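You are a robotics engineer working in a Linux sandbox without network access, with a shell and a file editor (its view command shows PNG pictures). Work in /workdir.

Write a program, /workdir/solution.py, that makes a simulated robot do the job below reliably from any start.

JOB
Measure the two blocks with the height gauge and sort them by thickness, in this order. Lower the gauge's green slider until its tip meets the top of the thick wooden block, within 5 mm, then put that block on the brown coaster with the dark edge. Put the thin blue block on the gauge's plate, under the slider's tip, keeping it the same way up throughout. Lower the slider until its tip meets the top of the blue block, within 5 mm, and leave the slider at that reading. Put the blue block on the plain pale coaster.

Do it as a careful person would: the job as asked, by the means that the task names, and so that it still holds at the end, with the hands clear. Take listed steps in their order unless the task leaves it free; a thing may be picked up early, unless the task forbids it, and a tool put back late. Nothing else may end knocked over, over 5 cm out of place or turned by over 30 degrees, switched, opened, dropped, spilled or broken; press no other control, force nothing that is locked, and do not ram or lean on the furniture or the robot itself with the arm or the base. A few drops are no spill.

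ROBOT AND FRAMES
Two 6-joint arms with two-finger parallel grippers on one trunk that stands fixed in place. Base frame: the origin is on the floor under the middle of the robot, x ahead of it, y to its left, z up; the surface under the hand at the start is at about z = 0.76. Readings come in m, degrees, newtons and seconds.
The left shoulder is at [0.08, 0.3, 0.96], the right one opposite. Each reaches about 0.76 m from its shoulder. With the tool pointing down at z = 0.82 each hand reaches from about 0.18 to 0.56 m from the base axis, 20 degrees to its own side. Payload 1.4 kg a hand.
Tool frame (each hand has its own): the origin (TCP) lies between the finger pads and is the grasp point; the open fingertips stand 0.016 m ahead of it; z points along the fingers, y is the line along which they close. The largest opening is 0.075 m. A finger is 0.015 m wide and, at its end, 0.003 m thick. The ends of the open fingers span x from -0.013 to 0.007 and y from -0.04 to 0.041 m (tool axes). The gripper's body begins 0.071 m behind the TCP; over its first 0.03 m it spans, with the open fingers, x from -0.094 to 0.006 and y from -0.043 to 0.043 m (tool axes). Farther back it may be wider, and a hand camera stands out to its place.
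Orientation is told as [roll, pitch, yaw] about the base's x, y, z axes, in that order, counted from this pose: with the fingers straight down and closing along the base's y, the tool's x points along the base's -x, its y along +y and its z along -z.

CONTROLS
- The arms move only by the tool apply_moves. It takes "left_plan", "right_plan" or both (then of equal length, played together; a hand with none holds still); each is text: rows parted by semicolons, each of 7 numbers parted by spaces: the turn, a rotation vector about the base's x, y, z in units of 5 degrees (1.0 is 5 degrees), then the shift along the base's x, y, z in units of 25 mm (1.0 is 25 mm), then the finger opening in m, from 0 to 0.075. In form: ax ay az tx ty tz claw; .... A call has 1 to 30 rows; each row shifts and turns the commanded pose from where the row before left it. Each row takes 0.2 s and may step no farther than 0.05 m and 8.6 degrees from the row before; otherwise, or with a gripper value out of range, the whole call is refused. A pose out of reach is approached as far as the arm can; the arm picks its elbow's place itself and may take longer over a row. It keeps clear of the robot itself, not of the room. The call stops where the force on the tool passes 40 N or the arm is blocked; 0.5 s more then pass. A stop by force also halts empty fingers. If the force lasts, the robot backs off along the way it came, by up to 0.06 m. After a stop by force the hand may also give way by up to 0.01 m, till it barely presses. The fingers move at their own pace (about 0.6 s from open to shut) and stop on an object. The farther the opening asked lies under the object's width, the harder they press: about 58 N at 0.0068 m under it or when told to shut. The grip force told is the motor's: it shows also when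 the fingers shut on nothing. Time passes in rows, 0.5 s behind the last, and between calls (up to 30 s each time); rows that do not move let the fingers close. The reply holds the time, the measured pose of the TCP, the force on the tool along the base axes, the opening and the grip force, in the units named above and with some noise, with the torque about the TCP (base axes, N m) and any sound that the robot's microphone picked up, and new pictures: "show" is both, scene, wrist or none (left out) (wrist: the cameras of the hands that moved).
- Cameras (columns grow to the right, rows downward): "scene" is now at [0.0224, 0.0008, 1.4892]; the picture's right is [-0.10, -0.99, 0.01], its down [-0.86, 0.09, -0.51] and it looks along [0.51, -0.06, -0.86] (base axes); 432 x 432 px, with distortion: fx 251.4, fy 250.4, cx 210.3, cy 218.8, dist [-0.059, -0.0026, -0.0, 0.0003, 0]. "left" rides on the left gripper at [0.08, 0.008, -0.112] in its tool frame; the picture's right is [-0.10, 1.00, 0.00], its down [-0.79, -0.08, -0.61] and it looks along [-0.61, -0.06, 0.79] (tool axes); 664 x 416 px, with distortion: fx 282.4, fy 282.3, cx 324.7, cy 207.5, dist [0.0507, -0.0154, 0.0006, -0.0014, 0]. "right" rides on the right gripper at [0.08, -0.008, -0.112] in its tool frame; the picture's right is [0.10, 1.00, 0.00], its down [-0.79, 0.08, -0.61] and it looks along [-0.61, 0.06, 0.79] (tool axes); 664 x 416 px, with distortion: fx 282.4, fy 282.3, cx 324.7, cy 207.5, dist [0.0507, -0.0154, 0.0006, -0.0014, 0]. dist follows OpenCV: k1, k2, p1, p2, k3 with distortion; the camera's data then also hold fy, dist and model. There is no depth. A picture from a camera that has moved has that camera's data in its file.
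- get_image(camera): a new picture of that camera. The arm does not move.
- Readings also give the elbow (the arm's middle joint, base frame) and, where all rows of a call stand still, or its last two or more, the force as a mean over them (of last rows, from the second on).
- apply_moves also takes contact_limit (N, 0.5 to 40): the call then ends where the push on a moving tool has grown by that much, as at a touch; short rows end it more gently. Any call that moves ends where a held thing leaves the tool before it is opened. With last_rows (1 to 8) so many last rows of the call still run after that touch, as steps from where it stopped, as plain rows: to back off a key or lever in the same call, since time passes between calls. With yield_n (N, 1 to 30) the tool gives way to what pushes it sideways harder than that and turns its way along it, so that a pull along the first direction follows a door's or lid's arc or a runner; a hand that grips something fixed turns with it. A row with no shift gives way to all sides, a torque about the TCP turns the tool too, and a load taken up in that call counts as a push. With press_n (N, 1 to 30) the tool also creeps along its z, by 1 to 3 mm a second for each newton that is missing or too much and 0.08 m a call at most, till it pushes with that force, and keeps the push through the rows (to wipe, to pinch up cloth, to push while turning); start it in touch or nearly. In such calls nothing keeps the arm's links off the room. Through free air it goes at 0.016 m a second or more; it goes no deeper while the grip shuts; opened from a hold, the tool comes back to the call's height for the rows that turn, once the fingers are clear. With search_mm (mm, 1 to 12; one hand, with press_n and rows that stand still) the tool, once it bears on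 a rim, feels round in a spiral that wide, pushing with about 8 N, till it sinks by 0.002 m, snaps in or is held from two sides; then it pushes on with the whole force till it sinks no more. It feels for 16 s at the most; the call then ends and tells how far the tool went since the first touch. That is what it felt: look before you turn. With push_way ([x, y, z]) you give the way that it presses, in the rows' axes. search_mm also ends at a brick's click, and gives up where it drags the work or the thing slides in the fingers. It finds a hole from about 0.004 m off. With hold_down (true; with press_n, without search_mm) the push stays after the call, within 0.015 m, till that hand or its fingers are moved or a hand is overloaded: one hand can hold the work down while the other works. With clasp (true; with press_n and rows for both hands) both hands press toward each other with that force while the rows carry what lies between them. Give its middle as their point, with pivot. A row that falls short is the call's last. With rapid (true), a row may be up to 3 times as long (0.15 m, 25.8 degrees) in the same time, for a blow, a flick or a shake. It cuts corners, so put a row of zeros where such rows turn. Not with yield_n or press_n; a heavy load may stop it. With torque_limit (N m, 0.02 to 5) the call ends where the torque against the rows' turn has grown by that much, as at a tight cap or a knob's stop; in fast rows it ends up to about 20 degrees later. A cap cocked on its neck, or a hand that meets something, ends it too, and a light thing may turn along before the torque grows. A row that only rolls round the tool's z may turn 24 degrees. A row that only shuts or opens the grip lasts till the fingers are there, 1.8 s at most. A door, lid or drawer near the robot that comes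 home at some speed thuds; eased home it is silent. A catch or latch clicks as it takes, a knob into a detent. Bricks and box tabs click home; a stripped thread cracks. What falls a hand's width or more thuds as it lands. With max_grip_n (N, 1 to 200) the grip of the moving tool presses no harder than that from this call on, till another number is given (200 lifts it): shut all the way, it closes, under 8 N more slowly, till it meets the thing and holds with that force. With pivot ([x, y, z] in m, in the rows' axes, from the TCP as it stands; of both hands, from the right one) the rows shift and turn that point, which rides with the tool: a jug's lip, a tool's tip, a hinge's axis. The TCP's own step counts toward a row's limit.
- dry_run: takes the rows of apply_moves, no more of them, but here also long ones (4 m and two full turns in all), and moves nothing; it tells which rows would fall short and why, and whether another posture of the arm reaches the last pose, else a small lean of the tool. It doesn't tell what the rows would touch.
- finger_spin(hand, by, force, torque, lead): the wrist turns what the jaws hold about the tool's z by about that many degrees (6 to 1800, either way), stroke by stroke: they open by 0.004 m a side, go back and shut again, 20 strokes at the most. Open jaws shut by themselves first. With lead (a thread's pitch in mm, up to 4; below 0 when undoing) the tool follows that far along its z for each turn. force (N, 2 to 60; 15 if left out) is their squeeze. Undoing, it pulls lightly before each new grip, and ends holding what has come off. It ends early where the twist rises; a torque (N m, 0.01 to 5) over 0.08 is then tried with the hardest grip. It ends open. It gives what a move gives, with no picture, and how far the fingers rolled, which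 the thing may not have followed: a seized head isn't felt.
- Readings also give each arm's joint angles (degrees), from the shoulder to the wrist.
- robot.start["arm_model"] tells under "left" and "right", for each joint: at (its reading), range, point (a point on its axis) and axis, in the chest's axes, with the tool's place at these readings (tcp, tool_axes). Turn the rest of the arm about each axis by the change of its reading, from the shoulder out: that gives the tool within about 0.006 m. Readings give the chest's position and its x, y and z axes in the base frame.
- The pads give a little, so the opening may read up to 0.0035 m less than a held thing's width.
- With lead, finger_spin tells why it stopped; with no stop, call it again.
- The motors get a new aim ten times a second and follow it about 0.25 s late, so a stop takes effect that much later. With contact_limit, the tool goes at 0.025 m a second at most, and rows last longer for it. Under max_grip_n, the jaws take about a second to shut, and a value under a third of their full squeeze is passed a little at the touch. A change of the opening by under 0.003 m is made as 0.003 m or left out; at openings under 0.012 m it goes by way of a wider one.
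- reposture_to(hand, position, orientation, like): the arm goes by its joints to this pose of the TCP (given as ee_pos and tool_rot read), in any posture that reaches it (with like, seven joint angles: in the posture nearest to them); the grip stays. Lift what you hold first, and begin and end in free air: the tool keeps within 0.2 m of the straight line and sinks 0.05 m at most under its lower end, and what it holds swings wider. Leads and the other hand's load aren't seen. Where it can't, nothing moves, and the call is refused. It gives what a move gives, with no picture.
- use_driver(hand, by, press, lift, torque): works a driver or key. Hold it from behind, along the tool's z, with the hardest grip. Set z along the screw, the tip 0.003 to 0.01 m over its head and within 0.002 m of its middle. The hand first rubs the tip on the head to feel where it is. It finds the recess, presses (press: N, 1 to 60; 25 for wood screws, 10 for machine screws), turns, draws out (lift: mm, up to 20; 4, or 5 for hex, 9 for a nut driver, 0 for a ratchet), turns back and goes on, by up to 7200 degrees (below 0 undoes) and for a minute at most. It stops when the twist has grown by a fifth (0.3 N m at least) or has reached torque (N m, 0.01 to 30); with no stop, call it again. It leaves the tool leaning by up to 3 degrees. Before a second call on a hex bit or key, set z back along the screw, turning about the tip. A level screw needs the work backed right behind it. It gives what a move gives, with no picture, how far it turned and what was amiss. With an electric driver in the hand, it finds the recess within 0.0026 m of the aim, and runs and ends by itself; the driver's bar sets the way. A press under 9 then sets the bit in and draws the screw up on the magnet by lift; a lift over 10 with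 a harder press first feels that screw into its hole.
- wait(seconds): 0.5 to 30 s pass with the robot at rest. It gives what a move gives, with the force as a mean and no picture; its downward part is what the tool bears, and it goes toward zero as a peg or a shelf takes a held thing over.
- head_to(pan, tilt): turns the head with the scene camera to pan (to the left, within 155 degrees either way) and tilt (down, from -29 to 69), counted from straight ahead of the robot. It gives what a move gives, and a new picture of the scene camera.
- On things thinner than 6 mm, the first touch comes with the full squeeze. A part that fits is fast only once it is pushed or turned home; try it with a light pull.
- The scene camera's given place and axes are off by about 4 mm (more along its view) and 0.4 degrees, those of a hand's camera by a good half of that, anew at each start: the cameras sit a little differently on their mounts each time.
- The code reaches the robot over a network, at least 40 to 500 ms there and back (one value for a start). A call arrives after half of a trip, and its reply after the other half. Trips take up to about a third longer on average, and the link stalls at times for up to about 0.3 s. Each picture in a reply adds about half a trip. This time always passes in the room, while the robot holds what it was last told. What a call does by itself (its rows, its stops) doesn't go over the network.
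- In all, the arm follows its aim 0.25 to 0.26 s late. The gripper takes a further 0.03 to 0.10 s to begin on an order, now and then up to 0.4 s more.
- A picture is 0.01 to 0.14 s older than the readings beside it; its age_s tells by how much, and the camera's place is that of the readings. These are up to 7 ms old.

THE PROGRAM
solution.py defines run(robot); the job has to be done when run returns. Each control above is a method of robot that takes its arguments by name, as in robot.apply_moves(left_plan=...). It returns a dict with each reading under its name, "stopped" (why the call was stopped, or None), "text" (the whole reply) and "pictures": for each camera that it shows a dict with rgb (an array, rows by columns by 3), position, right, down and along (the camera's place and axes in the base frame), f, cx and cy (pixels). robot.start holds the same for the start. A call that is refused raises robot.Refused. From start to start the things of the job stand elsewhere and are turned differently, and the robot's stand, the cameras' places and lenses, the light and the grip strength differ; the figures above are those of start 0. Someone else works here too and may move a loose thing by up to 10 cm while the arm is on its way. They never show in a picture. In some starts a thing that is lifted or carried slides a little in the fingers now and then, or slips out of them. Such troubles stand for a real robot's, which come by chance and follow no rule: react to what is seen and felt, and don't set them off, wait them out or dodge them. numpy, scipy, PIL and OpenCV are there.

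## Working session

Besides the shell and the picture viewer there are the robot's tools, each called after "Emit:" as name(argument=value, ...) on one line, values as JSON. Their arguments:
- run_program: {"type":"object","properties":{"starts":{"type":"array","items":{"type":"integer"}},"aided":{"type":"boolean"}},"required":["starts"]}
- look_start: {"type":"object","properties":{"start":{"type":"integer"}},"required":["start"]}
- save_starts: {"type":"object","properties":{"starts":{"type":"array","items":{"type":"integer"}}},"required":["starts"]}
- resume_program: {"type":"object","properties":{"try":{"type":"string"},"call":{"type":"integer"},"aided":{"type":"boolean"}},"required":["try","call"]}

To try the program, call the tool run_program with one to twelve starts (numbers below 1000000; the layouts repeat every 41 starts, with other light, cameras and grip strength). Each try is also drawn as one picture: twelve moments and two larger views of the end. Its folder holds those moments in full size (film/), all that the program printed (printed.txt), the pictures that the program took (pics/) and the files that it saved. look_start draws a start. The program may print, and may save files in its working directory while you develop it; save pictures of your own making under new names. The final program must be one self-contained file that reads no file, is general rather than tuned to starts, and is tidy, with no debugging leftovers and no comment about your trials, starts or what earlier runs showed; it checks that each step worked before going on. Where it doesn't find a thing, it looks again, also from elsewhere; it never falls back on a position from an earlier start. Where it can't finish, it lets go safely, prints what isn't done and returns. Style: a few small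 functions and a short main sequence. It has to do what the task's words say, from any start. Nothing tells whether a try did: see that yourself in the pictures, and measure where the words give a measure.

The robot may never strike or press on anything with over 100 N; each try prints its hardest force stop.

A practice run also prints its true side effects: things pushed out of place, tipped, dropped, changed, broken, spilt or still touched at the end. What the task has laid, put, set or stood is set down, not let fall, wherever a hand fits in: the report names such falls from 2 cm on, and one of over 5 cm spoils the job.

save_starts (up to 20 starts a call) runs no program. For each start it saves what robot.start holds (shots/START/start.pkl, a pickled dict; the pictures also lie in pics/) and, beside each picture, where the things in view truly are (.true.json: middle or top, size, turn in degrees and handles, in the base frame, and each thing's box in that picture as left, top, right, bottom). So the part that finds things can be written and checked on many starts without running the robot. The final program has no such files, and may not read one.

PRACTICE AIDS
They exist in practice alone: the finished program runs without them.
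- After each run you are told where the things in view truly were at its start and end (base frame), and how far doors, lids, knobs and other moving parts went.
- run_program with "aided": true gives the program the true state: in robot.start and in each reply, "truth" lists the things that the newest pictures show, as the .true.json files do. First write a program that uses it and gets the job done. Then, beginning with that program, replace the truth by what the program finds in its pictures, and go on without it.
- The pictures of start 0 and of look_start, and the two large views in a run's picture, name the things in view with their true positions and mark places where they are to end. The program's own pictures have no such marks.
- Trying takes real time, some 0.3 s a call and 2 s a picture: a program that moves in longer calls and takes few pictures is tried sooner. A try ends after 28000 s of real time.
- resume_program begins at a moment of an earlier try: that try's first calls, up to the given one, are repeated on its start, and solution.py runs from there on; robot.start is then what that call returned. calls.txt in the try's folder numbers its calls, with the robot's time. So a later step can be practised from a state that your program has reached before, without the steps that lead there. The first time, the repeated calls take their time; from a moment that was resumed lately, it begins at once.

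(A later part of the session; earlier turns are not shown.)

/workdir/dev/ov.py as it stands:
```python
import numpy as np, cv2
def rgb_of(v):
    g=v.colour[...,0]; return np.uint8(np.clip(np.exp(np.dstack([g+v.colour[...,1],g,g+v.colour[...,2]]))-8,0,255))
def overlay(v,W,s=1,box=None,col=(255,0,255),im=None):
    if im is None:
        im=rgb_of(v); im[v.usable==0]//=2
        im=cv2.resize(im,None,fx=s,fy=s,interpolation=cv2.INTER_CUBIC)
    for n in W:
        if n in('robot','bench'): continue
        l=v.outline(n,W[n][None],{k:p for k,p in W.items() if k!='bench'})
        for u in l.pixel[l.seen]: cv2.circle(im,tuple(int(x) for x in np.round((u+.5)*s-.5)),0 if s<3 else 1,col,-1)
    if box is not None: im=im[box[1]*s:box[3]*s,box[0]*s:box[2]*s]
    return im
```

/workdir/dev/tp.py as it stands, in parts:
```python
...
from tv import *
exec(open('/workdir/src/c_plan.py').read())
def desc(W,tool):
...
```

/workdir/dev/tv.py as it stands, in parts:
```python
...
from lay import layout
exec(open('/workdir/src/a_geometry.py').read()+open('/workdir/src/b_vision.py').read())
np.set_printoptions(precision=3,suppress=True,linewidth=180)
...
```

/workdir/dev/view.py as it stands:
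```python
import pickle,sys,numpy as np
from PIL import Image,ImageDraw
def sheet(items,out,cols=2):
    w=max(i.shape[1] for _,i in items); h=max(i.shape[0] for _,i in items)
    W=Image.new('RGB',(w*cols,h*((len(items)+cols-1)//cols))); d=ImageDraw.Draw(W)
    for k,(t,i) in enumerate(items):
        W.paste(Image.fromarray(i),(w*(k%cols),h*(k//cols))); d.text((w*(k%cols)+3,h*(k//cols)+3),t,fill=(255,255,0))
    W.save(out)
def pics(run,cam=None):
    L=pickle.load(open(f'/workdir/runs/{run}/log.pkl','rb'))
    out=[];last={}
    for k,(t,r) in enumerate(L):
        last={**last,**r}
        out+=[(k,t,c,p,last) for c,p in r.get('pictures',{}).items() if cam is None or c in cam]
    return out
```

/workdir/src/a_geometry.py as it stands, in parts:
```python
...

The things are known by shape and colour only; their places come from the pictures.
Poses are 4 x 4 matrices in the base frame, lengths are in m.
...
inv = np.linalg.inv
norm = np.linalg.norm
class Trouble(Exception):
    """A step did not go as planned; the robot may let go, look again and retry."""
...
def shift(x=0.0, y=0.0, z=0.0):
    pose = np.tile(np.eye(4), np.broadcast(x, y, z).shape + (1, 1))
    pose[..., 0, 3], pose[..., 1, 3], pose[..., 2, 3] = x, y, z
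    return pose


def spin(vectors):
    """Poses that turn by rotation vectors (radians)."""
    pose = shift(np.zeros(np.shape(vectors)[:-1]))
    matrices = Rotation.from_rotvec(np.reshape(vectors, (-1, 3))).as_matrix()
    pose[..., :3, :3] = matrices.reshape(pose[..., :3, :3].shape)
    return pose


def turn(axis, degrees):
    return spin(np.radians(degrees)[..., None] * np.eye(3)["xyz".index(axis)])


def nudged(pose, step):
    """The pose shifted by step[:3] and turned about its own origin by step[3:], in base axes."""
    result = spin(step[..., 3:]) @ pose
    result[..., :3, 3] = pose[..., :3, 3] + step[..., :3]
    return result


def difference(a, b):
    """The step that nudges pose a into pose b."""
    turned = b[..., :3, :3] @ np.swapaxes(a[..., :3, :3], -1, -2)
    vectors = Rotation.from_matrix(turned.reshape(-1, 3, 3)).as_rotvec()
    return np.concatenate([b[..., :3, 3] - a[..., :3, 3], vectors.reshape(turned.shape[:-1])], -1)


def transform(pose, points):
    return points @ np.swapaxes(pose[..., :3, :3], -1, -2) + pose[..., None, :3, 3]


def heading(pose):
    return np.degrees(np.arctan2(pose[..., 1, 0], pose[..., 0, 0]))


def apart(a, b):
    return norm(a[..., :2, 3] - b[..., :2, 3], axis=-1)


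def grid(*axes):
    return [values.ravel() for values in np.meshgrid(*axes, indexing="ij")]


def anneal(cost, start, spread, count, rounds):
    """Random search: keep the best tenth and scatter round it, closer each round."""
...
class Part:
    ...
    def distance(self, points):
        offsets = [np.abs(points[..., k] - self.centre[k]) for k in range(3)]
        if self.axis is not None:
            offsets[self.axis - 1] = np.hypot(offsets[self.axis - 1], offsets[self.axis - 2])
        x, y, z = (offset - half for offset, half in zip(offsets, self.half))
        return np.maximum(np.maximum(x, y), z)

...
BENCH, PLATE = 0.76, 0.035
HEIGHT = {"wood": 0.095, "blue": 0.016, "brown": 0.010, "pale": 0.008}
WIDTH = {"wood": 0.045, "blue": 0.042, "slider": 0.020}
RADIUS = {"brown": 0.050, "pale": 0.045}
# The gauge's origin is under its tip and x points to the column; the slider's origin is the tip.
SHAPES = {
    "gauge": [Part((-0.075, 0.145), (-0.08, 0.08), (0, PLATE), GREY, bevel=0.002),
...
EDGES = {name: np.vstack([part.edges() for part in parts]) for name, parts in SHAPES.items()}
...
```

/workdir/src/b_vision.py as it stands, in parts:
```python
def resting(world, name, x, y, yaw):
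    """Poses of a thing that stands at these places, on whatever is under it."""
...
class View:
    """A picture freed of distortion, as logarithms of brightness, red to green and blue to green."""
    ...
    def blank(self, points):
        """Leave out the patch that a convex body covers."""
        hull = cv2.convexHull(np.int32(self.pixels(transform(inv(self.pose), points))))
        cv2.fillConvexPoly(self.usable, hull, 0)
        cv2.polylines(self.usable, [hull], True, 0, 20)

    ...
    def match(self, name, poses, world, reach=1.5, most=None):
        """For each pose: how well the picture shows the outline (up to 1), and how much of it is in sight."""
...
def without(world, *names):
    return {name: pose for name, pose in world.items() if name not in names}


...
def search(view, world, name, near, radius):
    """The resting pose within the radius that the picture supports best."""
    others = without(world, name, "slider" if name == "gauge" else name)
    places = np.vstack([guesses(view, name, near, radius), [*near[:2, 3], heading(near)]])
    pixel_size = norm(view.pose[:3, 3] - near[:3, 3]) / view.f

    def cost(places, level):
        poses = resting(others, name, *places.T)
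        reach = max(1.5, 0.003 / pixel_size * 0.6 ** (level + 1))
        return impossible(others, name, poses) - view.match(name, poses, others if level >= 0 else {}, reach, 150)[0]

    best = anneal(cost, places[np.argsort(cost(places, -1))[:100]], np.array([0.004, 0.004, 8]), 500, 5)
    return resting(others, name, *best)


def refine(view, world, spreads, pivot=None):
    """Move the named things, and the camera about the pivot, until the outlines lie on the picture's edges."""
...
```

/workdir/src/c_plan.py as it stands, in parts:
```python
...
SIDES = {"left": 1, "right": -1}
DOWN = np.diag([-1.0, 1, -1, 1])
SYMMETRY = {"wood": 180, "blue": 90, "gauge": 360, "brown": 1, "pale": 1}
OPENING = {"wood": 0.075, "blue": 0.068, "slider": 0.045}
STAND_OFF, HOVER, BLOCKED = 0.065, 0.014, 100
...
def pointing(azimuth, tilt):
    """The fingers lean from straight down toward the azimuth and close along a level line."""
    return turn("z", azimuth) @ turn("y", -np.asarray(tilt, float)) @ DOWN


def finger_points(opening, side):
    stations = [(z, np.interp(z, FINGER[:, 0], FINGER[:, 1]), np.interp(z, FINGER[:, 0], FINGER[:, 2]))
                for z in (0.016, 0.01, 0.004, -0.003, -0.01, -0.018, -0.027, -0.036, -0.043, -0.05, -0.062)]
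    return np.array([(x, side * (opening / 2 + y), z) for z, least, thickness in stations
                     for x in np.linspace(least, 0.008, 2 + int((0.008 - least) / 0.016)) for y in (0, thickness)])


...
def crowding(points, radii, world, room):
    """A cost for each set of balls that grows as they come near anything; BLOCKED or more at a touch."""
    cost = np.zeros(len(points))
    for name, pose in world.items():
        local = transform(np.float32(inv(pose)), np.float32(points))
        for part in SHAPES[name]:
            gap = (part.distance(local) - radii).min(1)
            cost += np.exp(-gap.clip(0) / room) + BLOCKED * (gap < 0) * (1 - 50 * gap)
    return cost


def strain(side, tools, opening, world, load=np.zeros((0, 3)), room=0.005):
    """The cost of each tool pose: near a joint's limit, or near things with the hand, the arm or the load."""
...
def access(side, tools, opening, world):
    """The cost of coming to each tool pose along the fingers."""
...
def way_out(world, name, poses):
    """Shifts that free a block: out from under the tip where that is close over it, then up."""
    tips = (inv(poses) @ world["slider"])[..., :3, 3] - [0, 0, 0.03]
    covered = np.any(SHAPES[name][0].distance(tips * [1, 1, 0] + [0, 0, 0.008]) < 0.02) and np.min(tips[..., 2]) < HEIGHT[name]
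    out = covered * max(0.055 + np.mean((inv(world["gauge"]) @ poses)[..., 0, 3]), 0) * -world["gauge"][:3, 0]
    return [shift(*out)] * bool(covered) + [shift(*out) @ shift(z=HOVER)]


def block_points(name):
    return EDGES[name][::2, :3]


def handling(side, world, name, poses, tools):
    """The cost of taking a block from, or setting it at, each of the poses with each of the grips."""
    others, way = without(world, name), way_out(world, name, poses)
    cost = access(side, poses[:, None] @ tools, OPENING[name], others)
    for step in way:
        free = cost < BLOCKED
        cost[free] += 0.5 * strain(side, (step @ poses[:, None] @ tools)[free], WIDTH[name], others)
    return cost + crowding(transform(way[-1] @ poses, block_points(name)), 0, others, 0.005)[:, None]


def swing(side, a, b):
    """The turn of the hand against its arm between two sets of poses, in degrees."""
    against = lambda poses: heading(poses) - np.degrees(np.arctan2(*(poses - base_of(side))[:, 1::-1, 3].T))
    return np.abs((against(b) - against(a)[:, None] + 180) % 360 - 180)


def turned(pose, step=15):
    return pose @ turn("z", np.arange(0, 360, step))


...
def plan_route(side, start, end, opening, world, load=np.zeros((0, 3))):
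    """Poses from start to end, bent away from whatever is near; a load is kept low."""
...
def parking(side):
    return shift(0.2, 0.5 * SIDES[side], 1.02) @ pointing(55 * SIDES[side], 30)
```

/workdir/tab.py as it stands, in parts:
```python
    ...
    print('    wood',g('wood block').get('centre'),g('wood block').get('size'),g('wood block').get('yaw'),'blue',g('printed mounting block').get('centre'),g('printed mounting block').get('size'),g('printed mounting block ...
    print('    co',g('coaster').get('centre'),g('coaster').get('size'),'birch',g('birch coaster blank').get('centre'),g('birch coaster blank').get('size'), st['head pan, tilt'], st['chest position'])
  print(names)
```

```bash
cd /workdir; python - <<'E'
s=open('src/c_plan.py').read()
s=s.replace('''            gap = (part.distance(local) - radii).min(1)
            cost += np.exp(-gap.clip(0) / room) + BLOCKED * (gap < 0) * (1 - 50 * gap)
''','''            gaps = part.distance(local) - radii
            for gap in (gaps[:, group].min(1, initial=1) for group in (radii == 0, radii > 0)):
                cost += np.exp(-gap.clip(-0.005) / room) + BLOCKED * (gap < -0.001) * (1 - 50 * gap)
''')
s=s.replace('crowding(transform(way[-1] @ poses, block_points(name)), 0, others, 0.005)','crowding(transform(way[-1] @ poses, points), np.zeros(len(points)), others, 0.005)')
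s=s.replace('others, way = without(world, name), way_out(world, name, poses)','others, way, points = without(world, name), way_out(world, name, poses), block_points(name)')
s+='''

def plan_view(side, world, point):
    """A roomy tool pose from which the hand's camera sees what is round the point."""
    azimuth, tilt, back = grid(range(0, 360, 15), [15, 30, 45], [0.16, 0.2])
    tools = shift(*point) @ pointing(azimuth, tilt) @ shift(z=-back)
    return tools[(strain(side, tools, 0.075, world, room=0.03) + np.abs(tilt - 35) / 60 + 3 * back).argmin()]
'''
open('src/c_plan.py','w').write(s)
s=open('src/b_vision.py').read()
s=s.replace('''    return resting(others, name, *best)
''','''    period = SYMMETRY[name]
    return resting(others, name, *best[:2], heading(near) + (best[2] - heading(near) + period / 2) % period - period / 2)


def align(view, world, names, pivot, spread):
    """The step about the pivot that brings the outlines of the named things onto the picture."""
    def cost(steps, level):
        moves, reach = nudged(pivot, steps) @ inv(pivot), max(7 * 0.6 ** level, 1.5)
        matches = (view.match(name, moves @ world[name], {}, reach, 250) for name in names)
        return 0.01 * ((steps / (spread + 1e-9)) ** 2).sum(1) - sum(score * np.sqrt(share) for score, share in matches)

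    return anneal(cost, np.zeros(6), spread, 600, 6)
''')
open('src/b_vision.py','w').write(s)
s=open('src/c_plan.py').read()
s=s.replace('SYMMETRY = {"wood": 180, "blue": 90, "gauge": 360, "brown": 1, "pale": 1}\n','')
open('src/c_plan.py','w').write(s)
s=open('src/a_geometry.py').read()
s=s.replace('''RADIUS = {"brown": 0.050, "pale": 0.045}
''','''RADIUS = {"brown": 0.050, "pale": 0.045}
SYMMETRY = {"gauge": 360, "wood": 180, "blue": 90, "brown": 1, "pale": 1}
''')
open('src/a_geometry.py','w').write(s)
E
cat > src/d_arm.py <<'E'


# ---------------------------------------------------------------- moving

SLOW, BRISK = 0.007, 0.025


class Arm:
    """One arm. Its true tool pose is the reading times an error that the hand's camera measures."""

    def __init__(self, robot, side):
        self.robot, self.side = robot, side
        self.error, self.calibrated, self.opening = np.eye(4), False, 0.075
        self.note(robot.start)
        self.aim = self.reading

    @property
    def pose(self):
        return self.reading @ self.error

    def note(self, reply):
        angles = Rotation.from_euler("xyz", reply[self.side + "_tool_rot"], degrees=True)
        self.reading = shift(*reply[self.side + "_ee_pos"]) @ spin(angles.as_rotvec()) @ DOWN
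        self.width = reply[self.side + "_gripper_width"]

    def send(self, steps, **options):
        for first in range(0, len(steps), 30):
            rows = [[*np.degrees(step[3:]) / 5, *step[:3] / 0.025, self.opening] for step in steps[first:first + 30]]
            plan = ";".join(" ".join(f"{value:.4f}" for value in row) for row in rows)
            reply = self.robot.apply_moves(**{self.side + "_plan": plan}, **options)
            self.note(reply)
            if reply["stopped"]:
                self.aim = self.reading
                raise Trouble(reply["stopped"])
            for step in steps[first:first + 30]:
                self.aim = nudged(self.aim, step)
        return reply

    def shift_by(self, step, pace=SLOW):
        count = int(max(norm(step[:3]) / pace, norm(step[3:]) / 0.06)) + 1
        self.send(np.tile(step / count, (count, 1)))

    def follow(self, poses, pace):
        """Move along dense poses; the aim keeps its lead over the hand, which bears the load."""
        poses = np.concatenate([[self.reading], poses[1:] @ inv(self.error)])
        steps = difference(poses[:-1], poses[1:])
        rows = np.cumsum(np.maximum(norm(steps[:, :3], axis=1) / pace, norm(steps[:, 3:], axis=1) / 0.08))
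        poses = poses[[0, *np.flatnonzero(np.diff(rows.astype(int))) + 1, -1]]
        self.send(difference(poses[:-1], poses[1:]))

    def go(self, target, within=0.0015, tries=5):
        """Move straight to a pose, and correct until the soft arm is there."""
        for _ in range(tries):
            step = difference(self.reading, target @ inv(self.error))
            if norm(step[:3]) < within and norm(step[3:]) < 8 * within:
                return
            self.shift_by(step)
        if norm(difference(self.pose, target)[:3]) > within + 0.006:
            raise Trouble(f"the {self.side} hand is held up")

    def travel(self, target, world, load=np.zeros((0, 3))):
        poses = plan_route(self.side, self.pose, target, self.width, world, load)
        self.follow(poses, 2 * SLOW if len(load) else BRISK)

    def relax(self):
        self.shift_by(difference(self.aim, self.reading))

    def press_down(self, most):
        """Go down until something bears the hand or its load; says whether that was within the distance."""
        start, sunk = self.reading, 0.0
        while sunk < most:
            self.shift_by(difference(self.aim, shift(z=-sunk - 0.012) @ start), 0.004)
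            before, sunk = sunk, start[2, 3] - self.reading[2, 3]
            if sunk - before < 0.001:
                break
        self.relax()
        return sunk < most

    def set_fingers(self, opening):
        self.opening = opening
        self.send(np.zeros((1, 6)))

    def view(self):
        view = View(self.send(np.zeros((1, 6)), show="wrist")["pictures"][self.side])
        body = np.transpose(grid([-0.094, 0.006], [-0.06, 0.06], [-0.062, -0.085]))
        for points in (body, finger_points(self.width, -1), finger_points(self.width, 1)):
            view.blank(transform(self.reading, points))
        view.pose = self.pose @ inv(self.reading) @ view.pose
        return view
E
cat > src/e_job.py <<'E'


# ---------------------------------------------------------------- the job

SEEN = 0.42
FIXED, UPRIGHT = np.zeros(6), np.array([0, 0, 0.005, 0, 0, 0])
FLAT, FREE = np.array([0.004, 0.004, 0, 0, 0, 0.08]), np.repeat([0.004, 0.05], 3)


class Cell:
    """The robot and what it knows of the things on the bench."""

    def __init__(self, robot):
        self.robot, self.head = robot, robot.start["head pan, tilt"]
        self.arms = {side: Arm(robot, side) for side in SIDES}
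        self.world = {"robot": np.eye(4)}
        self.held = None

    # Looking

    def find(self, view, name, near, radius):
        """Note where the picture shows a thing, if it does."""
        trial = dict(self.world)
        trial[name] = search(view, self.world, name, near, radius)
        refine(view, trial, {name: FLAT})
        score = view.match(name, trial[name][None], trial)[0][0]
        if score > SEEN:
            self.world[name] = trial[name]
        return score > SEEN

    def find_gauge(self, view):
        world, before = self.world, self.world.get("gauge")
        if not self.find(view, "gauge", shift(0.4, 0, BENCH) if before is None else before, 0.7):
            return False
        world["bench"] = world["gauge"]
        sliders = world["gauge"] @ shift(z=np.arange(PLATE, PLATE + 0.112, 0.001))
        seen = sliders[view.match("slider", sliders, without(world, "slider"))[0].argmax()]
        known = seen if before is None else world["gauge"] @ inv(before) @ world["slider"]
        world["slider"] = known if abs(known[2, 3] - seen[2, 3]) < 0.01 else seen
        return True

    def survey(self):
        """With the arms aside, find every thing with the head's camera, turning the head if need be."""
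        missing = ["gauge", "wood", "blue", "brown", "pale"]
        for pan, tilt in (0, 0), (-25, 0), (25, -10), (-50, -10), (50, -15):
            reply = self.robot.head_to(pan=self.head[0] + pan, tilt=self.head[1] + tilt)
            view = View(reply["pictures"]["scene"])
            if "gauge" in missing and not self.find_gauge(view):
                continue
            missing = [name for name in missing if name != "gauge"
                       and not self.find(view, name, self.world.get(name, self.world["gauge"]), 0.6)]
            if not missing:
                return
        raise Trouble("not found: " + ", ".join(missing))

    def look(self, arm, *wanted):
        """Correct the arm's error and the places of the things from a picture of the hand's camera."""
        view, world, tool = arm.view(), self.world, arm.pose
        mount, spread = inv(view.pose) @ tool, np.repeat([0.003, 0.015] if arm.calibrated else [0.007, 0.05], 3)
        carried = [self.held[0]] if self.held else []
        names = [name for name in without(world, "robot", "bench", *carried)]
        tool = inv(nudged(tool, align(view, world, names, tool, spread))) @ tool
        tool = arm.pose @ tool
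        view.pose = tool @ inv(mount)
        found = [self.find(view, name, world[name], 0.04) for name in wanted if name in SYMMETRY and name != "gauge"]
        if self.held:
            world[self.held[0]] = tool @ inv(self.held[1])
        spreads = {name: FLAT * (1 if name in wanted else 0.4) for name in names}
        refine(view, world, dict(spreads, camera=spread, gauge=FIXED, slider=UPRIGHT), tool)
        arm.error, arm.calibrated = inv(arm.reading) @ view.pose @ mount, True
        if self.held:
            self.look_at_load(view, arm)
        return all(found) and all(view.match(name, world[name][None], world)[0][0] > SEEN for name in wanted)

    def look_at_load(self, view, arm):
        """See how the block lies in the fingers now."""
        world, (name, grip) = self.world, self.held
        world[name] = arm.pose @ inv(grip)
        world[name] = nudged(world[name], align(view, world, [name], world[name], FREE))
        refine(view, world, {name: FREE / 2})
        self.held = name, inv(world[name]) @ arm.pose

    def inspect(self, arm, *wanted):
        """Look at the gauge from close by."""
        arm.travel(plan_view(arm.side, self.world, (self.world["gauge"] @ shift(0.03, 0, 0.08))[:3, 3]), self.world)
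        if not self.look(arm, "gauge", *wanted):
            raise Trouble("the gauge does not look as expected")

    # Handling

    def take(self, arm, name, grip):
        """Shut the fingers on a thing, with the grip given in the thing's frame."""
        world = self.world
        arm.set_fingers(OPENING[name])
        for _ in range(3):
            expected = world[name] @ grip
            arm.travel(expected @ shift(z=-STAND_OFF), world)
            if not self.look(arm, name):
                raise Trouble(f"{name} is no longer where it was")
            target = world[name] @ grip
            if access(arm.side, target[None], OPENING[name], world)[0] >= BLOCKED:
                raise Trouble(f"no room to grip {name}")
            if norm(difference(arm.pose, target @ shift(z=-STAND_OFF))[:3]) < 0.02:
                break
        arm.go(target @ shift(z=-0.04), 0.003)
        arm.go(target @ shift(z=-0.008), 0.003)
        arm.go(target, tries=3)
        arm.set_fingers(0)
        if not 0.4 * WIDTH[name] < arm.width < WIDTH[name] + 0.004:
            raise Trouble(f"the fingers missed {name}")

    def let_go(self, arm, opening):
        self.held = None
        arm.set_fingers(opening)
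        arm.shift_by(difference(arm.pose, arm.pose @ shift(z=-STAND_OFF)))

    def lift(self, arm, name):
        start = arm.pose
        self.held = name, inv(self.world[name]) @ start
        for step in way_out(self.world, name, self.world[name]):
            arm.go(step @ start, 0.003, 7)

    def deliver(self, arm, name, places):
        """Set the held block down at the best of the poses that places() gives, as last seen."""
        world = self.world
        for attempt in range(4):
            grip = self.held[1]
            world[name] = arm.pose @ inv(grip)
            poses, support = places()
            turns = swing(arm.side, world[name][None], poses)[0]
            cost = handling(arm.side, world, name, poses, grip[None])[:, 0] + BLOCKED * (turns > 135)
            cost += turns / 20 if attempt else (turns / 150) ** 2
            if cost.min() >= BLOCKED:
                raise Trouble(f"no room to set {name} down")
            pose = poses[cost.argmin()]
            *inward, hover = [step @ pose @ grip for step in way_out(world, name, pose)]
            if attempt and apart(arm.pose, hover) < 0.02:
                break
            arm.travel(hover, without(world, name), transform(inv(grip), block_points(name)))
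            arm.go(hover, 0.004)
            self.look(arm, *support)
        arm.go(hover, 0.002)
        for target in inward:
            arm.go(target, 0.004)
        arm.shift_by(difference(arm.pose, pose @ grip))
        if not arm.press_down(0.03):
            raise Trouble(f"nothing bears {name}")
        world[name] = pose
        self.let_go(arm, OPENING[name])

    def move_slider(self, arm, grip, height):
        """Take the slider to a height; on its way down, until the tip meets something there."""
        self.take(arm, "slider", grip)
        travel, start = height - self.world["slider"][2, 3], arm.pose
        if travel > 0:
            arm.go(shift(z=travel) @ start, 0.006, 10)
            arm.relax()
        else:
            arm.shift_by(np.array([0, 0, travel, 0, 0, 0]), 0.005)
            arm.press_down(0.015)
        self.world["slider"] = shift(z=arm.pose[2, 3] - start[2, 3]) @ self.world["slider"]
        self.let_go(arm, OPENING["slider"])

    def stand_aside(self):
        """Put down whatever is held, and park the arms where they hide nothing."""
        for arm in self.arms.values():
            if arm.opening == 0:
                if self.held and arm.width > 0.01:
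                    arm.press_down(0.1)
                self.let_go(arm, 0.075)
            if apart(arm.pose, parking(arm.side)) > 0.04:
                if "gauge" not in self.world:
                    arm.shift_by(np.array([0, 0, max(1.0 - arm.pose[2, 3], 0), 0, 0, 0]), BRISK)
                arm.travel(parking(arm.side), self.world)
                arm.aim = arm.reading

    # Judging

    def spot(self, goal):
        """Where a block belongs: under the gauge's tip, or on a coaster."""
        if goal == "gauge":
            return self.world["gauge"] @ shift(-0.002, 0, PLATE)
        return shift(*self.world[goal][:2, 3], BENCH + HEIGHT[goal]) @ turn("z", heading(self.world["gauge"]))

    def lies_on(self, name, goal):
        return apart(self.world[name], self.spot(goal)) < (0.011 if goal == "gauge" else 0.014)

    def gap(self, name):
        """How far the tip is over the top of the block, were that on the plate."""
        return self.world["slider"][2, 3] - BENCH - PLATE - HEIGHT[name]


def keep_trying(cell, step, *arguments):
    """Survey the bench and work on a step until the step says that it is done."""
    for _ in range(8):
        try:
            cell.stand_aside()
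            cell.survey()
            if step(cell, *arguments):
                return True
        except (Trouble, cell.robot.Refused) as trouble:
            print("trying again:", trouble)
    return False


def put(cell, name, goal):
    """One go at moving a block to its goal; true if it is there already."""
    if cell.lies_on(name, goal):
        return True
    if goal == "gauge" and cell.gap(name) < 0.006:
        height = BENCH + PLATE + 0.104
        side, grip, _ = plan_slide(cell.world, height - cell.world["slider"][2, 3])
        cell.inspect(cell.arms[side])
        cell.move_slider(cell.arms[side], grip, height)
        return False
    side, grip, lay_by, _ = plan_carry(cell.world, name, cell.spot(goal))
    arm = cell.arms[side]
    if not arm.calibrated:
        cell.inspect(arm)
    cell.take(arm, name, grip)
    cell.lift(arm, name)
    cell.deliver(arm, name, lambda: (turned(cell.spot(goal)), [goal]) if lay_by is None else (lay_by[None], []))
    return False


def measure(cell, name):
    """One go at lowering the tip onto a block under it; true if the tip is then seen on the block."""
    if not put(cell, name, "gauge"):
        return False
    side, grip, _ = plan_slide(cell.world, -cell.gap(name))
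    arm = cell.arms[side]
    cell.inspect(arm, "slider", name)
    if cell.lies_on(name, "gauge"):
        cell.move_slider(arm, grip, BENCH + PLATE + HEIGHT[name])
        cell.inspect(arm, "slider", name)
    return cell.lies_on(name, "gauge") and abs(cell.gap(name)) < 0.003


def run(robot):
    cell = Cell(robot)
    steps = [("measure the wooden block", measure, "wood"),
             ("put the wooden block on the brown coaster", put, "wood", "brown"),
             ("measure the blue block", measure, "blue"),
             ("put the blue block on the pale coaster", put, "blue", "pale"),
             ("see that the wooden block is still on the brown coaster", put, "wood", "brown")]
    while steps and keep_trying(cell, *steps[0][1:]):
        steps.pop(0)
    cell.stand_aside()
    print("not done: " + "; ".join(step[0] for step in steps) if steps else "done")
E
cat > src/z_dev.py <<'E'


# ================= development logging (not part of the final program)
import pickle, time, traceback
np.set_printoptions(precision=1, suppress=True, linewidth=200)
_LOG, _T, _VIEWS = [], {}, []
_NAMES = {'wood block': 'wood', 'printed mounting block': 'blue', 'coaster': 'brown', 'birch coaster blank': 'pale'}
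def _fresh(r):
    for x in r.get('truth') or []:
        if x['name'] in _NAMES:
            n = _NAMES[x['name']]; new = (*x['centre'][:2], x['foot_top_z'][0], x['yaw'], x['tilt'])
            if n in _T and np.hypot(new[0] - _T[n][0], new[1] - _T[n][1]) > .004 or n in _T and abs(new[4] - _T[n][4]) > 2: print('      TRUTH', n, _T[n], '->', new); _T[n] = new
            _T.setdefault(n, new)
        if x['name'] == 'gauge slider':
            if abs(_T.get('now', 0) - x['now']) > .0004: print('      TRUTH reading %.1f' % (110 - x['now'] * 1000)); _T['now'] = x['now']
class _Proxy:
    def __init__(s, r): s._r = r; s.start = r.start; s.Refused = r.Refused; s.n = 0; s.t = 0; _fresh(r.start)
    def __getattr__(s, k):
        def f(**kw):
            r = getattr(s._r, k)(**kw); s.n += 1; s.t = r.get('t', s.t); _fresh(r); _LOG.append((k, kw, {a: b for a, b in r.items() if a not in ('pictures', 'text')}))
            if r.get('pictures'): _Proxy.pic = list(r['pictures'].values())[0]
            return r
        return f
def _wrap(cls, name, after):
    old = getattr(cls, name)
    def new(self, *a, **k):
        try: res = old(self, *a, **k)
        except Trouble as e: print('   [%d] %s TROUBLE %s' % (_P.n, name, e)); raise
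        after(self, res, *a, **k); return res
    setattr(cls, name, new)
def _fmt(W): return ' '.join('%s(%.0f %.0f %.0f %.0f)' % (n[:2], *(W[n][:3, 3] * 1000), heading(W[n])) for n in ('gauge', 'wood', 'blue', 'brown', 'pale') if n in W) + (' rd %.1f' % ((W['slider'][2, 3] - .795) * 1000) if 'slider' in W else '')
_oldinit = View.__init__
def _vinit(self, p): _oldinit(self, p); View.last = self
View.__init__ = _vinit
def _scores(W):
    v = View.last; return ' '.join('%s %.2f/%.2f' % (n[:2], *[x[0] for x in v.match(n, W[n][None], W)]) for n in W if n in EDGES and n != 'robot')
def _keep(tag, c, before=None): _VIEWS.append(dict(tag='%d %s' % (_P.n, tag), pic=_Proxy.pic, pose=View.last.pose, usable=np.packbits(View.last.usable), world=dict(c.world), before=before, truth=dict(_T)))
def _e(d): return '%s %s' % (d[:3] * 1000, np.degrees(d[3:]))
_oldlook = Cell.look
def _look(c, arm, *w):
    before = dict(world=dict(c.world), held=c.held, error=arm.error, calibrated=arm.calibrated, reading=arm.reading, width=arm.width, side=arm.side, wanted=w)
    res = _oldlook(c, arm, *w); _keep('look %s %s' % (arm.side, w), c, before)
    print('  [%d] look %s %s -> %s E %s | %s\n        %s' % (_P.n, arm.side, w, res, _e(difference(np.eye(4), arm.error)), _scores(c.world), _fmt(c.world)), ('grip change ' + _e(difference(inv(before['held'][1]), inv(c.held[1])))) if c.held else '')
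    return res
Cell.look = _look
_wrap(Cell, 'survey', lambda c, r: (_keep('survey', c), print('[%d] t=%.0f survey %s | %s' % (_P.n, _P.t, _fmt(c.world), _scores(c.world)))))
_wrap(Cell, 'take', lambda c, r, arm, n, g: print('  [%d] took %s %s width %.1f off %s' % (_P.n, n, arm.side, arm.width * 1000, _e(difference(c.world[n] @ g, arm.pose)))))
_wrap(Cell, 'lift', lambda c, r, arm, n: print('  [%d] lifted width %.1f lead %s' % (_P.n, arm.width * 1000, _e(difference(arm.reading, arm.aim)))))
_wrap(Cell, 'deliver', lambda c, r, arm, n, p: print('  [%d] delivered' % _P.n, _fmt(c.world)))
_wrap(Cell, 'move_slider', lambda c, r, arm, g, h: print('  [%d] slid' % _P.n, _fmt(c.world)))
_wrap(Arm, 'travel', lambda a, r, t, *k: print('    [%d] travel %s to %s off %s' % (_P.n, a.side, t[:3, 3] * 1000, _e(difference(t, a.pose)))))
_wrap(Arm, 'go', lambda a, r, t, *k, **kw: print('    [%d] go off %s' % (_P.n, _e(difference(t, a.pose)))))
_wrap(Arm, 'press_down', lambda a, r, m: print('    [%d] pressed %s at %s' % (_P.n, r, a.pose[:3, 3] * 1000)))
_pc, _ps, _run = plan_carry, plan_slide, run
def plan_carry(W, n, g):
    r = _pc(W, n, g); print('  plan carry', n, r[0], 'tilt %.0f' % np.degrees(np.arccos(-r[1][2, 2])), r[1][:3, 3] * 1000, None if r[2] is None else r[2][:3, 3] * 1000, *r[3:]); return r
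def plan_slide(W, t):
    r = _ps(W, t); print('  plan slide', r[0], r[1][:3, 2], r[1][:3, 3] * 1000, *r[2:]); return r
def run(robot):
    global _P
    _P = _Proxy(robot); t = time.process_time()
    try: _run(_P)
    except Exception: traceback.print_exc(); print(traceback.format_exc())
    finally:
        print('calls', _P.n, 'sim time', _P.t, 'cpu %.0f' % (time.process_time() - t)); pickle.dump(dict(log=_LOG, views=_VIEWS), open('log.pkl', 'wb'))
E
cat > build.sh <<'E'
#!/bin/bash
cd /workdir; cat src/[a-e]_*.py > core.py
if [ "$1" = final ]; then cp core.py solution.py; else cat core.py src/z_dev.py > solution.py; fi
python -c "import ast;ast.parse(open('/workdir/solution.py').read())"; wc -l core.py
E
chmod +x build.sh; ./build.sh
```

```text
909 core.py
```

Emit:
run_program(starts=[6], aided=true)

```text
start 6: the program ran to its end; ended at 268 s after 105 calls; force stops 0; side effects: none; picture: runs/007_start6/film.png
truly, at the start (base frame, m): gauge slider middle [0.579, -0.021, 0.926], slid to 0.0015 (shut 0.0, open 0.109); wood block middle [0.523, 0.042, 0.842], turned -135.0 degrees; coaster middle [0.46, -0.163, 0.765], turned -135.0 degrees; printed mounting block middle [0.418, -0.039, 0.768], turned -56.0 degrees; gauge plate top [0.527, 0.039, 0.795], turned -135.0 degrees; birch coaster blank middle [0.346, -0.276, 0.764], turned -52.0 degrees; whip finisher middle [0.438, -0.343, 0.764], turned -131.0 degrees; resin head fly middle [0.454, -0.428, 0.775], turned -135.0 degrees; dubbing pick middle [0.328, -0.442, 0.764], turned -140.0 degrees; bead head hook middle [0.528, -0.224, 0.762], turned 135.0 degrees; cork pad middle [0.467, -0.438, 0.766], turned -135.0 degrees; resin head fly middle [0.474, -0.448, 0.775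], turned -135.0 degrees; ultraviolet torch switch middle [0.575, -0.337, 0.792], turned to -18.0 degrees (shut -18.0, open 18.0); ultraviolet torch middle [0.576, -0.336, 0.773], turned -60.0 degrees; gauge clear button middle [0.437, 0.058, 0.778], slid to -0.0 (shut 0.0, open 0.003); blue block hole neck middle [0.418, -0.039, 0.771], slid to -0.0 (shut 0.0, open 0.005)
truly, at the end (base frame, m): gauge slider middle [0.579, -0.021, 0.915], slid to 0.0126 (shut 0.0, open 0.109); wood block middle [0.468, -0.162, 0.817], turned -151.0 degrees; coaster middle [0.46, -0.163, 0.765], turned -135.0 degrees; printed mounting block middle [0.418, -0.039, 0.768], turned -56.0 degrees; gauge plate top [0.527, 0.039, 0.795], turned -135.0 degrees; birch coaster blank middle [0.346, -0.276, 0.764], turned -52.0 degrees; fly reel middle [0.281, -0.536, 0.783], turned -135.0 degrees; fly reel middle [0.19, -0.628, 0.783], turned -135.0 degrees; line wax tin middle [0.071, -0.566, 0.77], turned -135.0 degrees; wax applicator middle [0.0, -0.481, 0.78], turned -135.0 degrees; dubbing pick middle [0.328, -0.442, 0.764], turned -140.0 degrees; line winder zero button middle [0.272, -0.668, 0.792], slid to -0.0 (shut 0.0, open 0.003); line winder crank middle [0.317, -0.685, 0.854], turned to 0.0 degrees (shut 0.0, open 360.0); line winder cradle middle [0.424, -0.594, 0.794], turned to 0.0 degrees (shut 0.0, open 360.0); resin head fly middle [0.454, -0.428, 0.775], turned -135.0 degrees; line winder supply spool middle [0.431, -0.672, 0.854], turned to 0.0 degrees (shut 0.0, open 360.0)
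truly, parts that move: gauge slider slides from 0 (shut) to 109 (open) mm: 1.5 at the start, 1.5 to 15 on the way, 12.6 at the end; ultraviolet torch switch turns from -18 (shut) to 18 (open) degrees: -18 at the start, -18 to -18 on the way, -18 at the end; gauge clear button slides from 0 (shut) to 3 (open) mm: -0 at the start, -0 to -0 on the way, -0 at the end; blue block hole neck slides from 0 (shut) to 5 (open) mm: -0 at the start, -0 to -0 on the way, -0 at the end; line winder cradle turns from 0 (shut) to 360 (open) degrees: 0 at the start, 0 to 0 on the way, 0 at the end; line winder crank turns from 0 (shut) to 360 (open) degrees: 0 at the start, 0 to 0 on the way, 0 at the end; line winder supply spool turns from 0 (shut) to 360 (open) degrees: 0 at the start, 0 to 0 on the way, 0 at the end; rotary vise crank turns from 0 (shut) to 360 (open) degrees: 0 at the start, 0 to 0 on the way, 0 at the end
take TROUBLE wood is no longer where it was
trying again: wood is no longer where it was
[94] t=237 survey ga(535 35 760 -45) wo(199 -536 760 127) bl(426 -43 760 -54) br(466 -166 760 -46) pa(354 -280 760 -45) rd 97.8 | ga 0.70/0.79 sl 0.69/0.91 wo 0.66/0.77 bl 0.81/1.00 br 0.46/1.00 pa 0.73/1.00
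  plan carry wood right tilt 15 [23. -0. 73.] None 0.6941407477931856
    [96] travel right to [ 175.1 -503.9  895.8] off [-1.4 -0.8 -0.1] [ 0.  -0.3  0.1]
  [97] look right ('wood',) -> False E [ -1.4   2.4 -10. ] [-1.4  0.1  3.5] | ga 0.00/0.00 sl 0.00/0.00 wo 0.15/1.00 bl 0.00/0.00 br 0.00/0.00 pa 0.00/0.00
        ga(535 35 760 -45) wo(201 -537 760 129) bl(426 -43 760 -54) br(466 -166 760 -46) pa(354 -280 760 -45) rd 97.8 
   [97] take TROUBLE wood is no longer where it was
trying again: wood is no longer where it was
[98] t=248 survey ga(535 35 760 -45) wo(187 -516 760 126) bl(428 -44 760 -56) br(467 -166 760 -46) pa(354 -280 760 -45) rd 97.8 | ga 0.70/0.80 sl 0.69/0.91 wo 0.61/0.73 bl 0.81/1.00 br 0.46/1.00 pa 0.74/1.00
  plan carry wood right tilt 15 [ 0.  0. 73.] None 0.5384495608844294
    [100] travel right to [ 177.2 -502.6  895.8] off [-0.4  2.4 -2.9] [0.4 0.3 0.4]
  [101] look right ('wood',) -> False E [-1.2 -0.4 -7.5] [-0.9  0.1  3.6] | ga 0.00/0.00 sl 0.00/0.00 wo 0.23/1.00 bl 0.00/0.00 br 0.00/0.00 pa 0.00/0.00
        ga(535 35 760 -45) wo(187 -516 760 126) bl(428 -44 760 -56) br(467 -166 760 -46) pa(354 -280 760 -45) rd 97.8 
   [101] take TROUBLE wood is no longer where it was
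trying again: wood is no longer where it was
[102] t=260 survey ga(535 35 760 -45) wo(189 -509 760 128) bl(426 -43 760 -55) br(467 -166 760 -46) pa(354 -280 760 -45) rd 97.8 | ga 0.70/0.80 sl 0.69/0.91 wo 0.66/0.73 bl 0.82/1.00 br 0.46/1.00 pa 0.74/1.00
  plan carry wood right tilt 15 [ 0.  0. 73.] None 0.5450516952455564
    [104] travel right to [ 178.7 -495.8  895.8] off [-1.1 -2.1 -1.3] [ 0.2  0.5 -0.6]
  [105] look right ('wood',) -> False E [-1.8  0.8 -4.9] [-0.8 -0.1  3.5] | ga 0.00/0.00 sl 0.00/0.00 wo 0.25/1.00 bl 0.00/0.00 br 0.00/0.00 pa 0.00/0.00
        ga(535 35 760 -45) wo(191 -510 760 126) bl(426 -43 760 -55) br(467 -166 760 -46) pa(354 -280 760 -45) rd 97.8 
   [105] take TROUBLE wood is no longer where it was
trying again: wood is no longer where it was
not done: put the wooden block on the brown coaster; measure the blue block; put the blue block on the pale coaster; see that the wooden block is still on the brown coaster
calls 105 sim time 267.5 cpu 75
```

```bash
cd /workdir; head -75 runs/007_start6/printed.txt | cut -c1-220; cat > dev/sv.py <<'E'
import sys,pickle; sys.path.insert(0,'/workdir/dev')
exec(open('/workdir/core.py').read()); exec(open('/workdir/dev/ov.py').read())
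from view import sheet
np.set_printoptions(precision=3,suppress=True,linewidth=180)
import glob
def load(run): return pickle.load(open(glob.glob(f'/workdir/runs/{run}*/log.pkl')[0],'rb'))
def view_of(d):
    v=View(d['pic']); v.pose=d['pose']; v.usable=np.unpackbits(d['usable'])[:v.usable.size].reshape(v.usable.shape); return v
if __name__=='__main__':
    V=load(sys.argv[1])['views']; sel=[int(a) for a in sys.argv[2:]]
    items=[]
    for d in V:
        if sel and int(d['tag'].split()[0]) not in sel: continue
        v=view_of(d); im=overlay(v,d['world'],3,(120,120,340,258)) if 'survey' in d['tag'] else overlay(v,d['world'])
        items.append((d['tag'],im))
    print([t for t,_ in items]); sheet(items[:8],'/workdir/m0.png',2)
E
python dev/sv.py 007
```

```text
      TRUTH reading 108.5
    [2] travel left to [ 200.  500. 1020.] off [1.8 2.1 1.3] [ 0.6 -0.  -0.1]
    [4] travel right to [ 200. -500. 1020.] off [3.5 0.4 0. ] [-0.1  0.3  0.5]
[5] t=13 survey ga(535 36 760 -45) wo(528 37 795 -133) bl(427 -43 760 -61) br(464 -166 760 -46) pa(354 -280 760 -45) rd 105.0 | ga 0.69/0.76 sl 0.72/0.91 wo 0.74/0.97 bl 0.81/1.00 br 0.60/1.00 pa 0.74/1.00
  plan slide right [ 0.5  0.7 -0.5] [ 95.  -45.   25.5] 0.32949330907159297
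    [6] travel right to [456.1 -85.6 981.4] off [-1.1 -4.1  3.1] [ 0.6  0.4 -1.1]
  [7] look right ('gauge', 'slider', 'wood') -> True E [  8.1 -10.8   2.9] [2.1 1.1 2.6] | ga 0.61/0.59 sl 0.65/0.75 wo 0.82/1.00 bl 0.00/0.00 br 0.00/0.00 pa 0.00/0.00
        ga(535 36 760 -45) wo(530 38 795 -135) bl(427 -43 760 -61) br(464 -166 760 -46) pa(354 -280 760 -45) rd 107.9 
    [9] travel right to [514.4 -72.7 960.9] off [1.5 1.4 5. ] [ 0.4 -0.2  0.7]
  [10] look right ('slider',) -> True E [10.7 -3.9  4.7] [1.1 1.9 1.8] | ga 0.58/0.55 sl 0.61/0.57 wo 0.85/0.76 bl 0.00/0.00 br 0.00/0.00 pa 0.00/0.00
        ga(535 36 760 -45) wo(531 39 795 -135) bl(427 -43 760 -61) br(464 -166 760 -46) pa(354 -280 760 -45) rd 108.2 
    [12] go off [ 1.9 -0.2  1.6] [ 0.1 -0.2  0.1]
    [13] go off [ 0.5 -0.  -0.4] [ 0.1  0.  -0.1]
    [14] go off [-0.8  0.5  0.1] [ 0.2  0.  -0.1]
      TRUTH reading 107.3
  [15] took slider right width 19.3 off [ 1.1 -0.6  1.7] [ 0.1 -0.6 -0.4]
      TRUTH reading 100.8
      TRUTH reading 99.0
    [19] pressed True at [571.5 -64.5 922.7]
  [21] slid ga(535 36 760 -45) wo(531 39 795 -135) bl(427 -43 760 -61) br(464 -166 760 -46) pa(354 -280 760 -45) rd 100.6
    [22] travel right to [456.1 -85.6 981.4] off [-5.3 -1.2 -4.9] [-0.5  0.6  0. ]
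  [23] look right ('gauge', 'slider', 'wood') -> True E [ 6.8 -8.7  4.1] [1.8 1.5 2.4] | ga 0.61/0.50 sl 0.65/0.80 wo 0.85/0.91 bl 0.00/0.00 br 0.00/0.00 pa 0.00/0.00
        ga(535 36 760 -45) wo(531 39 795 -135) bl(427 -43 760 -61) br(464 -166 760 -46) pa(354 -280 760 -45) rd 98.3 
    [24] travel right to [ 200. -500. 1020.] off [ 2.  -2.6  6.8] [-0.5 -0.6  0.5]
[25] t=63 survey ga(536 35 760 -45) wo(529 37 795 -134) bl(427 -43 760 -60) br(464 -166 760 -46) pa(354 -280 760 -45) rd 98.3 | ga 0.68/0.76 sl 0.69/0.91 wo 0.74/0.97 bl 0.82/1.00 br 0.60/1.00 pa 0.75/1.00
  plan slide right [ 0.5  0.7 -0.5] [ 95.  -45.   25.5] 0.33304874729113915
    [26] travel right to [456.7 -86.2 981.4] off [-4.7 -0.7  0.3] [-0.3  0.4 -1.3]
  [27] look right ('gauge', 'slider', 'wood') -> True E [  8.4 -11.6   3.1] [2.1 1.2 2.5] | ga 0.61/0.50 sl 0.64/0.81 wo 0.81/0.93 bl 0.00/0.00 br 0.00/0.00 pa 0.00/0.00
        ga(536 35 760 -45) wo(532 38 795 -135) bl(427 -43 760 -60) br(464 -166 760 -46) pa(354 -280 760 -45) rd 97.6 
    [29] travel right to [515.2 -73.4 950.6] off [4.1 1.4 6.1] [ 0.8 -0.3  0.6]
  [30] look right ('slider',) -> True E [11.4 -4.   5.2] [1.1 1.8 1.9] | ga 0.57/0.54 sl 0.62/0.55 wo 0.85/0.69 bl 0.00/0.00 br 0.00/0.00 pa 0.00/0.00
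        ga(536 35 760 -45) wo(531 38 795 -135) bl(427 -43 760 -60) br(464 -166 760 -46) pa(354 -280 760 -45) rd 98.2 
    [32] go off [ 1.1 -0.9  0.8] [-0.2 -0.2 -0.3]
    [33] go off [-0.5 -1.3 -1.3] [-0.3  0.3 -0.2]
    [36] go off [1.1 1.3 2.5] [ 0.1 -0.4  0. ]
      TRUTH reading 97.9
  [37] took slider right width 19.3 off [1.7 0.3 2. ] [ 0.1 -0.4  0. ]
      TRUTH reading 95.0
    [41] pressed True at [571.1 -61.6 918.1]
  [43] slid ga(536 35 760 -45) wo(531 38 795 -135) bl(427 -43 760 -60) br(464 -166 760 -46) pa(354 -280 760 -45) rd 95.6
    [44] travel right to [456.7 -86.2 981.4] off [-4.3 -0.9 -5. ] [-1.2  0.6  0.1]
  [45] look right ('gauge', 'slider', 'wood') -> True E [ 8.  -9.2  3.4] [1.9 1.3 2.3] | ga 0.60/0.51 sl 0.66/0.80 wo 0.85/0.90 bl 0.00/0.00 br 0.00/0.00 pa 0.00/0.00
        ga(536 35 760 -45) wo(531 38 795 -135) bl(427 -43 760 -60) br(464 -166 760 -46) pa(354 -280 760 -45) rd 94.3 
    [46] travel right to [ 200. -500. 1020.] off [ 1.4 -1.4  8.5] [-0.9 -0.9 -0.3]
[47] t=116 survey ga(535 35 760 -45) wo(528 36 795 -133) bl(427 -43 760 -60) br(464 -166 760 -46) pa(354 -280 760 -45) rd 94.3 | ga 0.68/0.76 sl 0.68/0.91 wo 0.74/0.97 bl 0.82/1.00 br 0.60/1.00 pa 0.75/1.00
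  plan carry wood right tilt 45 [32. -0. 73.] None 0.8401980233875158
    [49] travel right to [474.9 -20.8 914. ] off [-3.4 -2.8 -2.5] [-0.6  0.6 -0.9]
  [50] look right ('wood',) -> True E [  8.4 -12.5   2.1] [2.  1.3 2.2] | ga 0.57/0.45 sl 0.56/0.54 wo 0.74/1.00 bl 0.00/0.00 br 0.00/0.00 pa 0.00/0.00
        ga(535 35 760 -45) wo(530 38 795 -134) bl(427 -43 760 -60) br(464 -166 760 -46) pa(354 -280 760 -45) rd 94.5 
    [51] go off [ 0.5 -1.3  2. ] [-0.   0.1  0.6]
    [52] go off [-0.8  0.9  0.7] [ 0.2 -0.1  0.2]
    [55] go off [ 0.8  0.5 -0.4] [-0.  -0.1 -0. ]
  [56] took wood right width 44.6 off [1.9 0.8 0.6] [ 0.  -0.3 -0.2]
      TRUTH reading 97.5
      TRUTH wood (0.523, 0.042, 0.795, -135.0, 0) -> (0.501, 0.07, 0.795, -136.0, 2)
      TRUTH wood (0.501, 0.07, 0.795, -136.0, 2) -> (0.492, 0.077, 0.795, -136.0, 1)
    [58] go off [2.3 1.  0.8] [ 0.3 -0.7 -0.3]
      TRUTH wood (0.492, 0.077, 0.795, -136.0, 1) -> (0.481, 0.078, 0.795, -135.0, 1)
      TRUTH wood (0.481, 0.078, 0.795, -135.0, 1) -> (0.475, 0.076, 0.795, -134.0, 3)
      TRUTH wood (0.475, 0.076, 0.795, -134.0, 3) -> (0.486, 0.077, 0.802, -135.0, 1)
    [63] go off [ 0.4 -1.4 -1.9] [-0.3  0.1  0. ]
  [63] lifted width 44.6 lead [10.4 10.  32. ] [ 3.6 -4.7  0.1]
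      TRUTH wood (0.486, 0.077, 0.802, -135.0, 1) -> (0.451, -0.152, 0.797, -151.0, 2)
    [64] travel right to [ 438.3 -181.5  857.6] off [-5.9  5.8 14.9] [ 0.7 -1.2 -0.1]
      TRUTH wood (0.451, -0.152, 0.797, -151.0, 2) -> (0.458, -0.156, 0.781, -151.0, 3)
    [65] go off [1.2 1.5 0.9] [ 0.1 -0.4 -0.3]
  [66] look right ('brown',) -> False E [ 4.4 -9.1  5.8] [1.7 1.8 2.8] | ga 0.42/0.31 sl 0.45/0.22 wo 0.47/0.61 bl 0.77/1.00 br 0.39/0.49 pa 0.00/0.00
        ga(535 35 760 -45) wo(463 -158 784 -151) bl(426 -43 760 -59) br(464 -167 760 -46) pa(354 -280 760 -45) rd 96.8 grip change [ 3.4  2.2 -1.9] [ 1.2  0.6 -1.2]
      TRUTH wood (0.458, -0.156, 0.781, -151.0, 3) -> (0.461, -0.165, 0.783, -151.0, 3)
    [69] go off [-0.3  0.8 -1.3] [0.  0.1 0.1]
      TRUTH wood (0.461, -0.165, 0.783, -151.0, 3) -> (0.467, -0.163, 0.77, -151.0, 1)
    [73] pressed True at [ 450.8 -180.8  843.3]
  [75] delivered ga(535 35 760 -45) wo(464 -167 770 -150) bl(426 -43 760 -59) br(464 -167 760 -46) pa(354 -280 760 -45) rd 96.8
    [76] travel right to [ 200. -500. 1020.] off [-3.2 -0.7 -4.7] [ 0.7 -0.   0.4]
[77] t=183 survey ga(535 35 760 -45) wo(186 -551 760 -177) bl(426 -43 760 -55) br(466 -166 760 -46) pa(354 -280 760 -45) rd 96.8 | ga 0.70/0.79 sl 0.70/0.91 wo 0.66/1.00 bl 0.81/1.00 br 0.45/1.00 pa 0.76/1.00
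['5 survey', "7 look right ('gauge', 'slider', 'wood')", "10 look right ('slider',)", "23 look right ('gauge', 'slider', 'wood')", '25 survey', "27 look right ('gauge', 'slider', 'wood')", "30 look right ('slider',)", "45 look right ('gauge', 'slider', 'wood')", '47 survey', "50 look right ('wood',)", "66 look right ('brown',)", '77 survey', "80 look right ('wood',)", '82 survey', "85 look right ('wood',)", '86 survey', "89 look right ('wood',)", '90 survey', "93 look right ('wood',)", '94 survey', "97 look right ('wood',)", '98 survey', "101 look right ('wood',)", '102 survey', "105 look right ('wood',)"]
```

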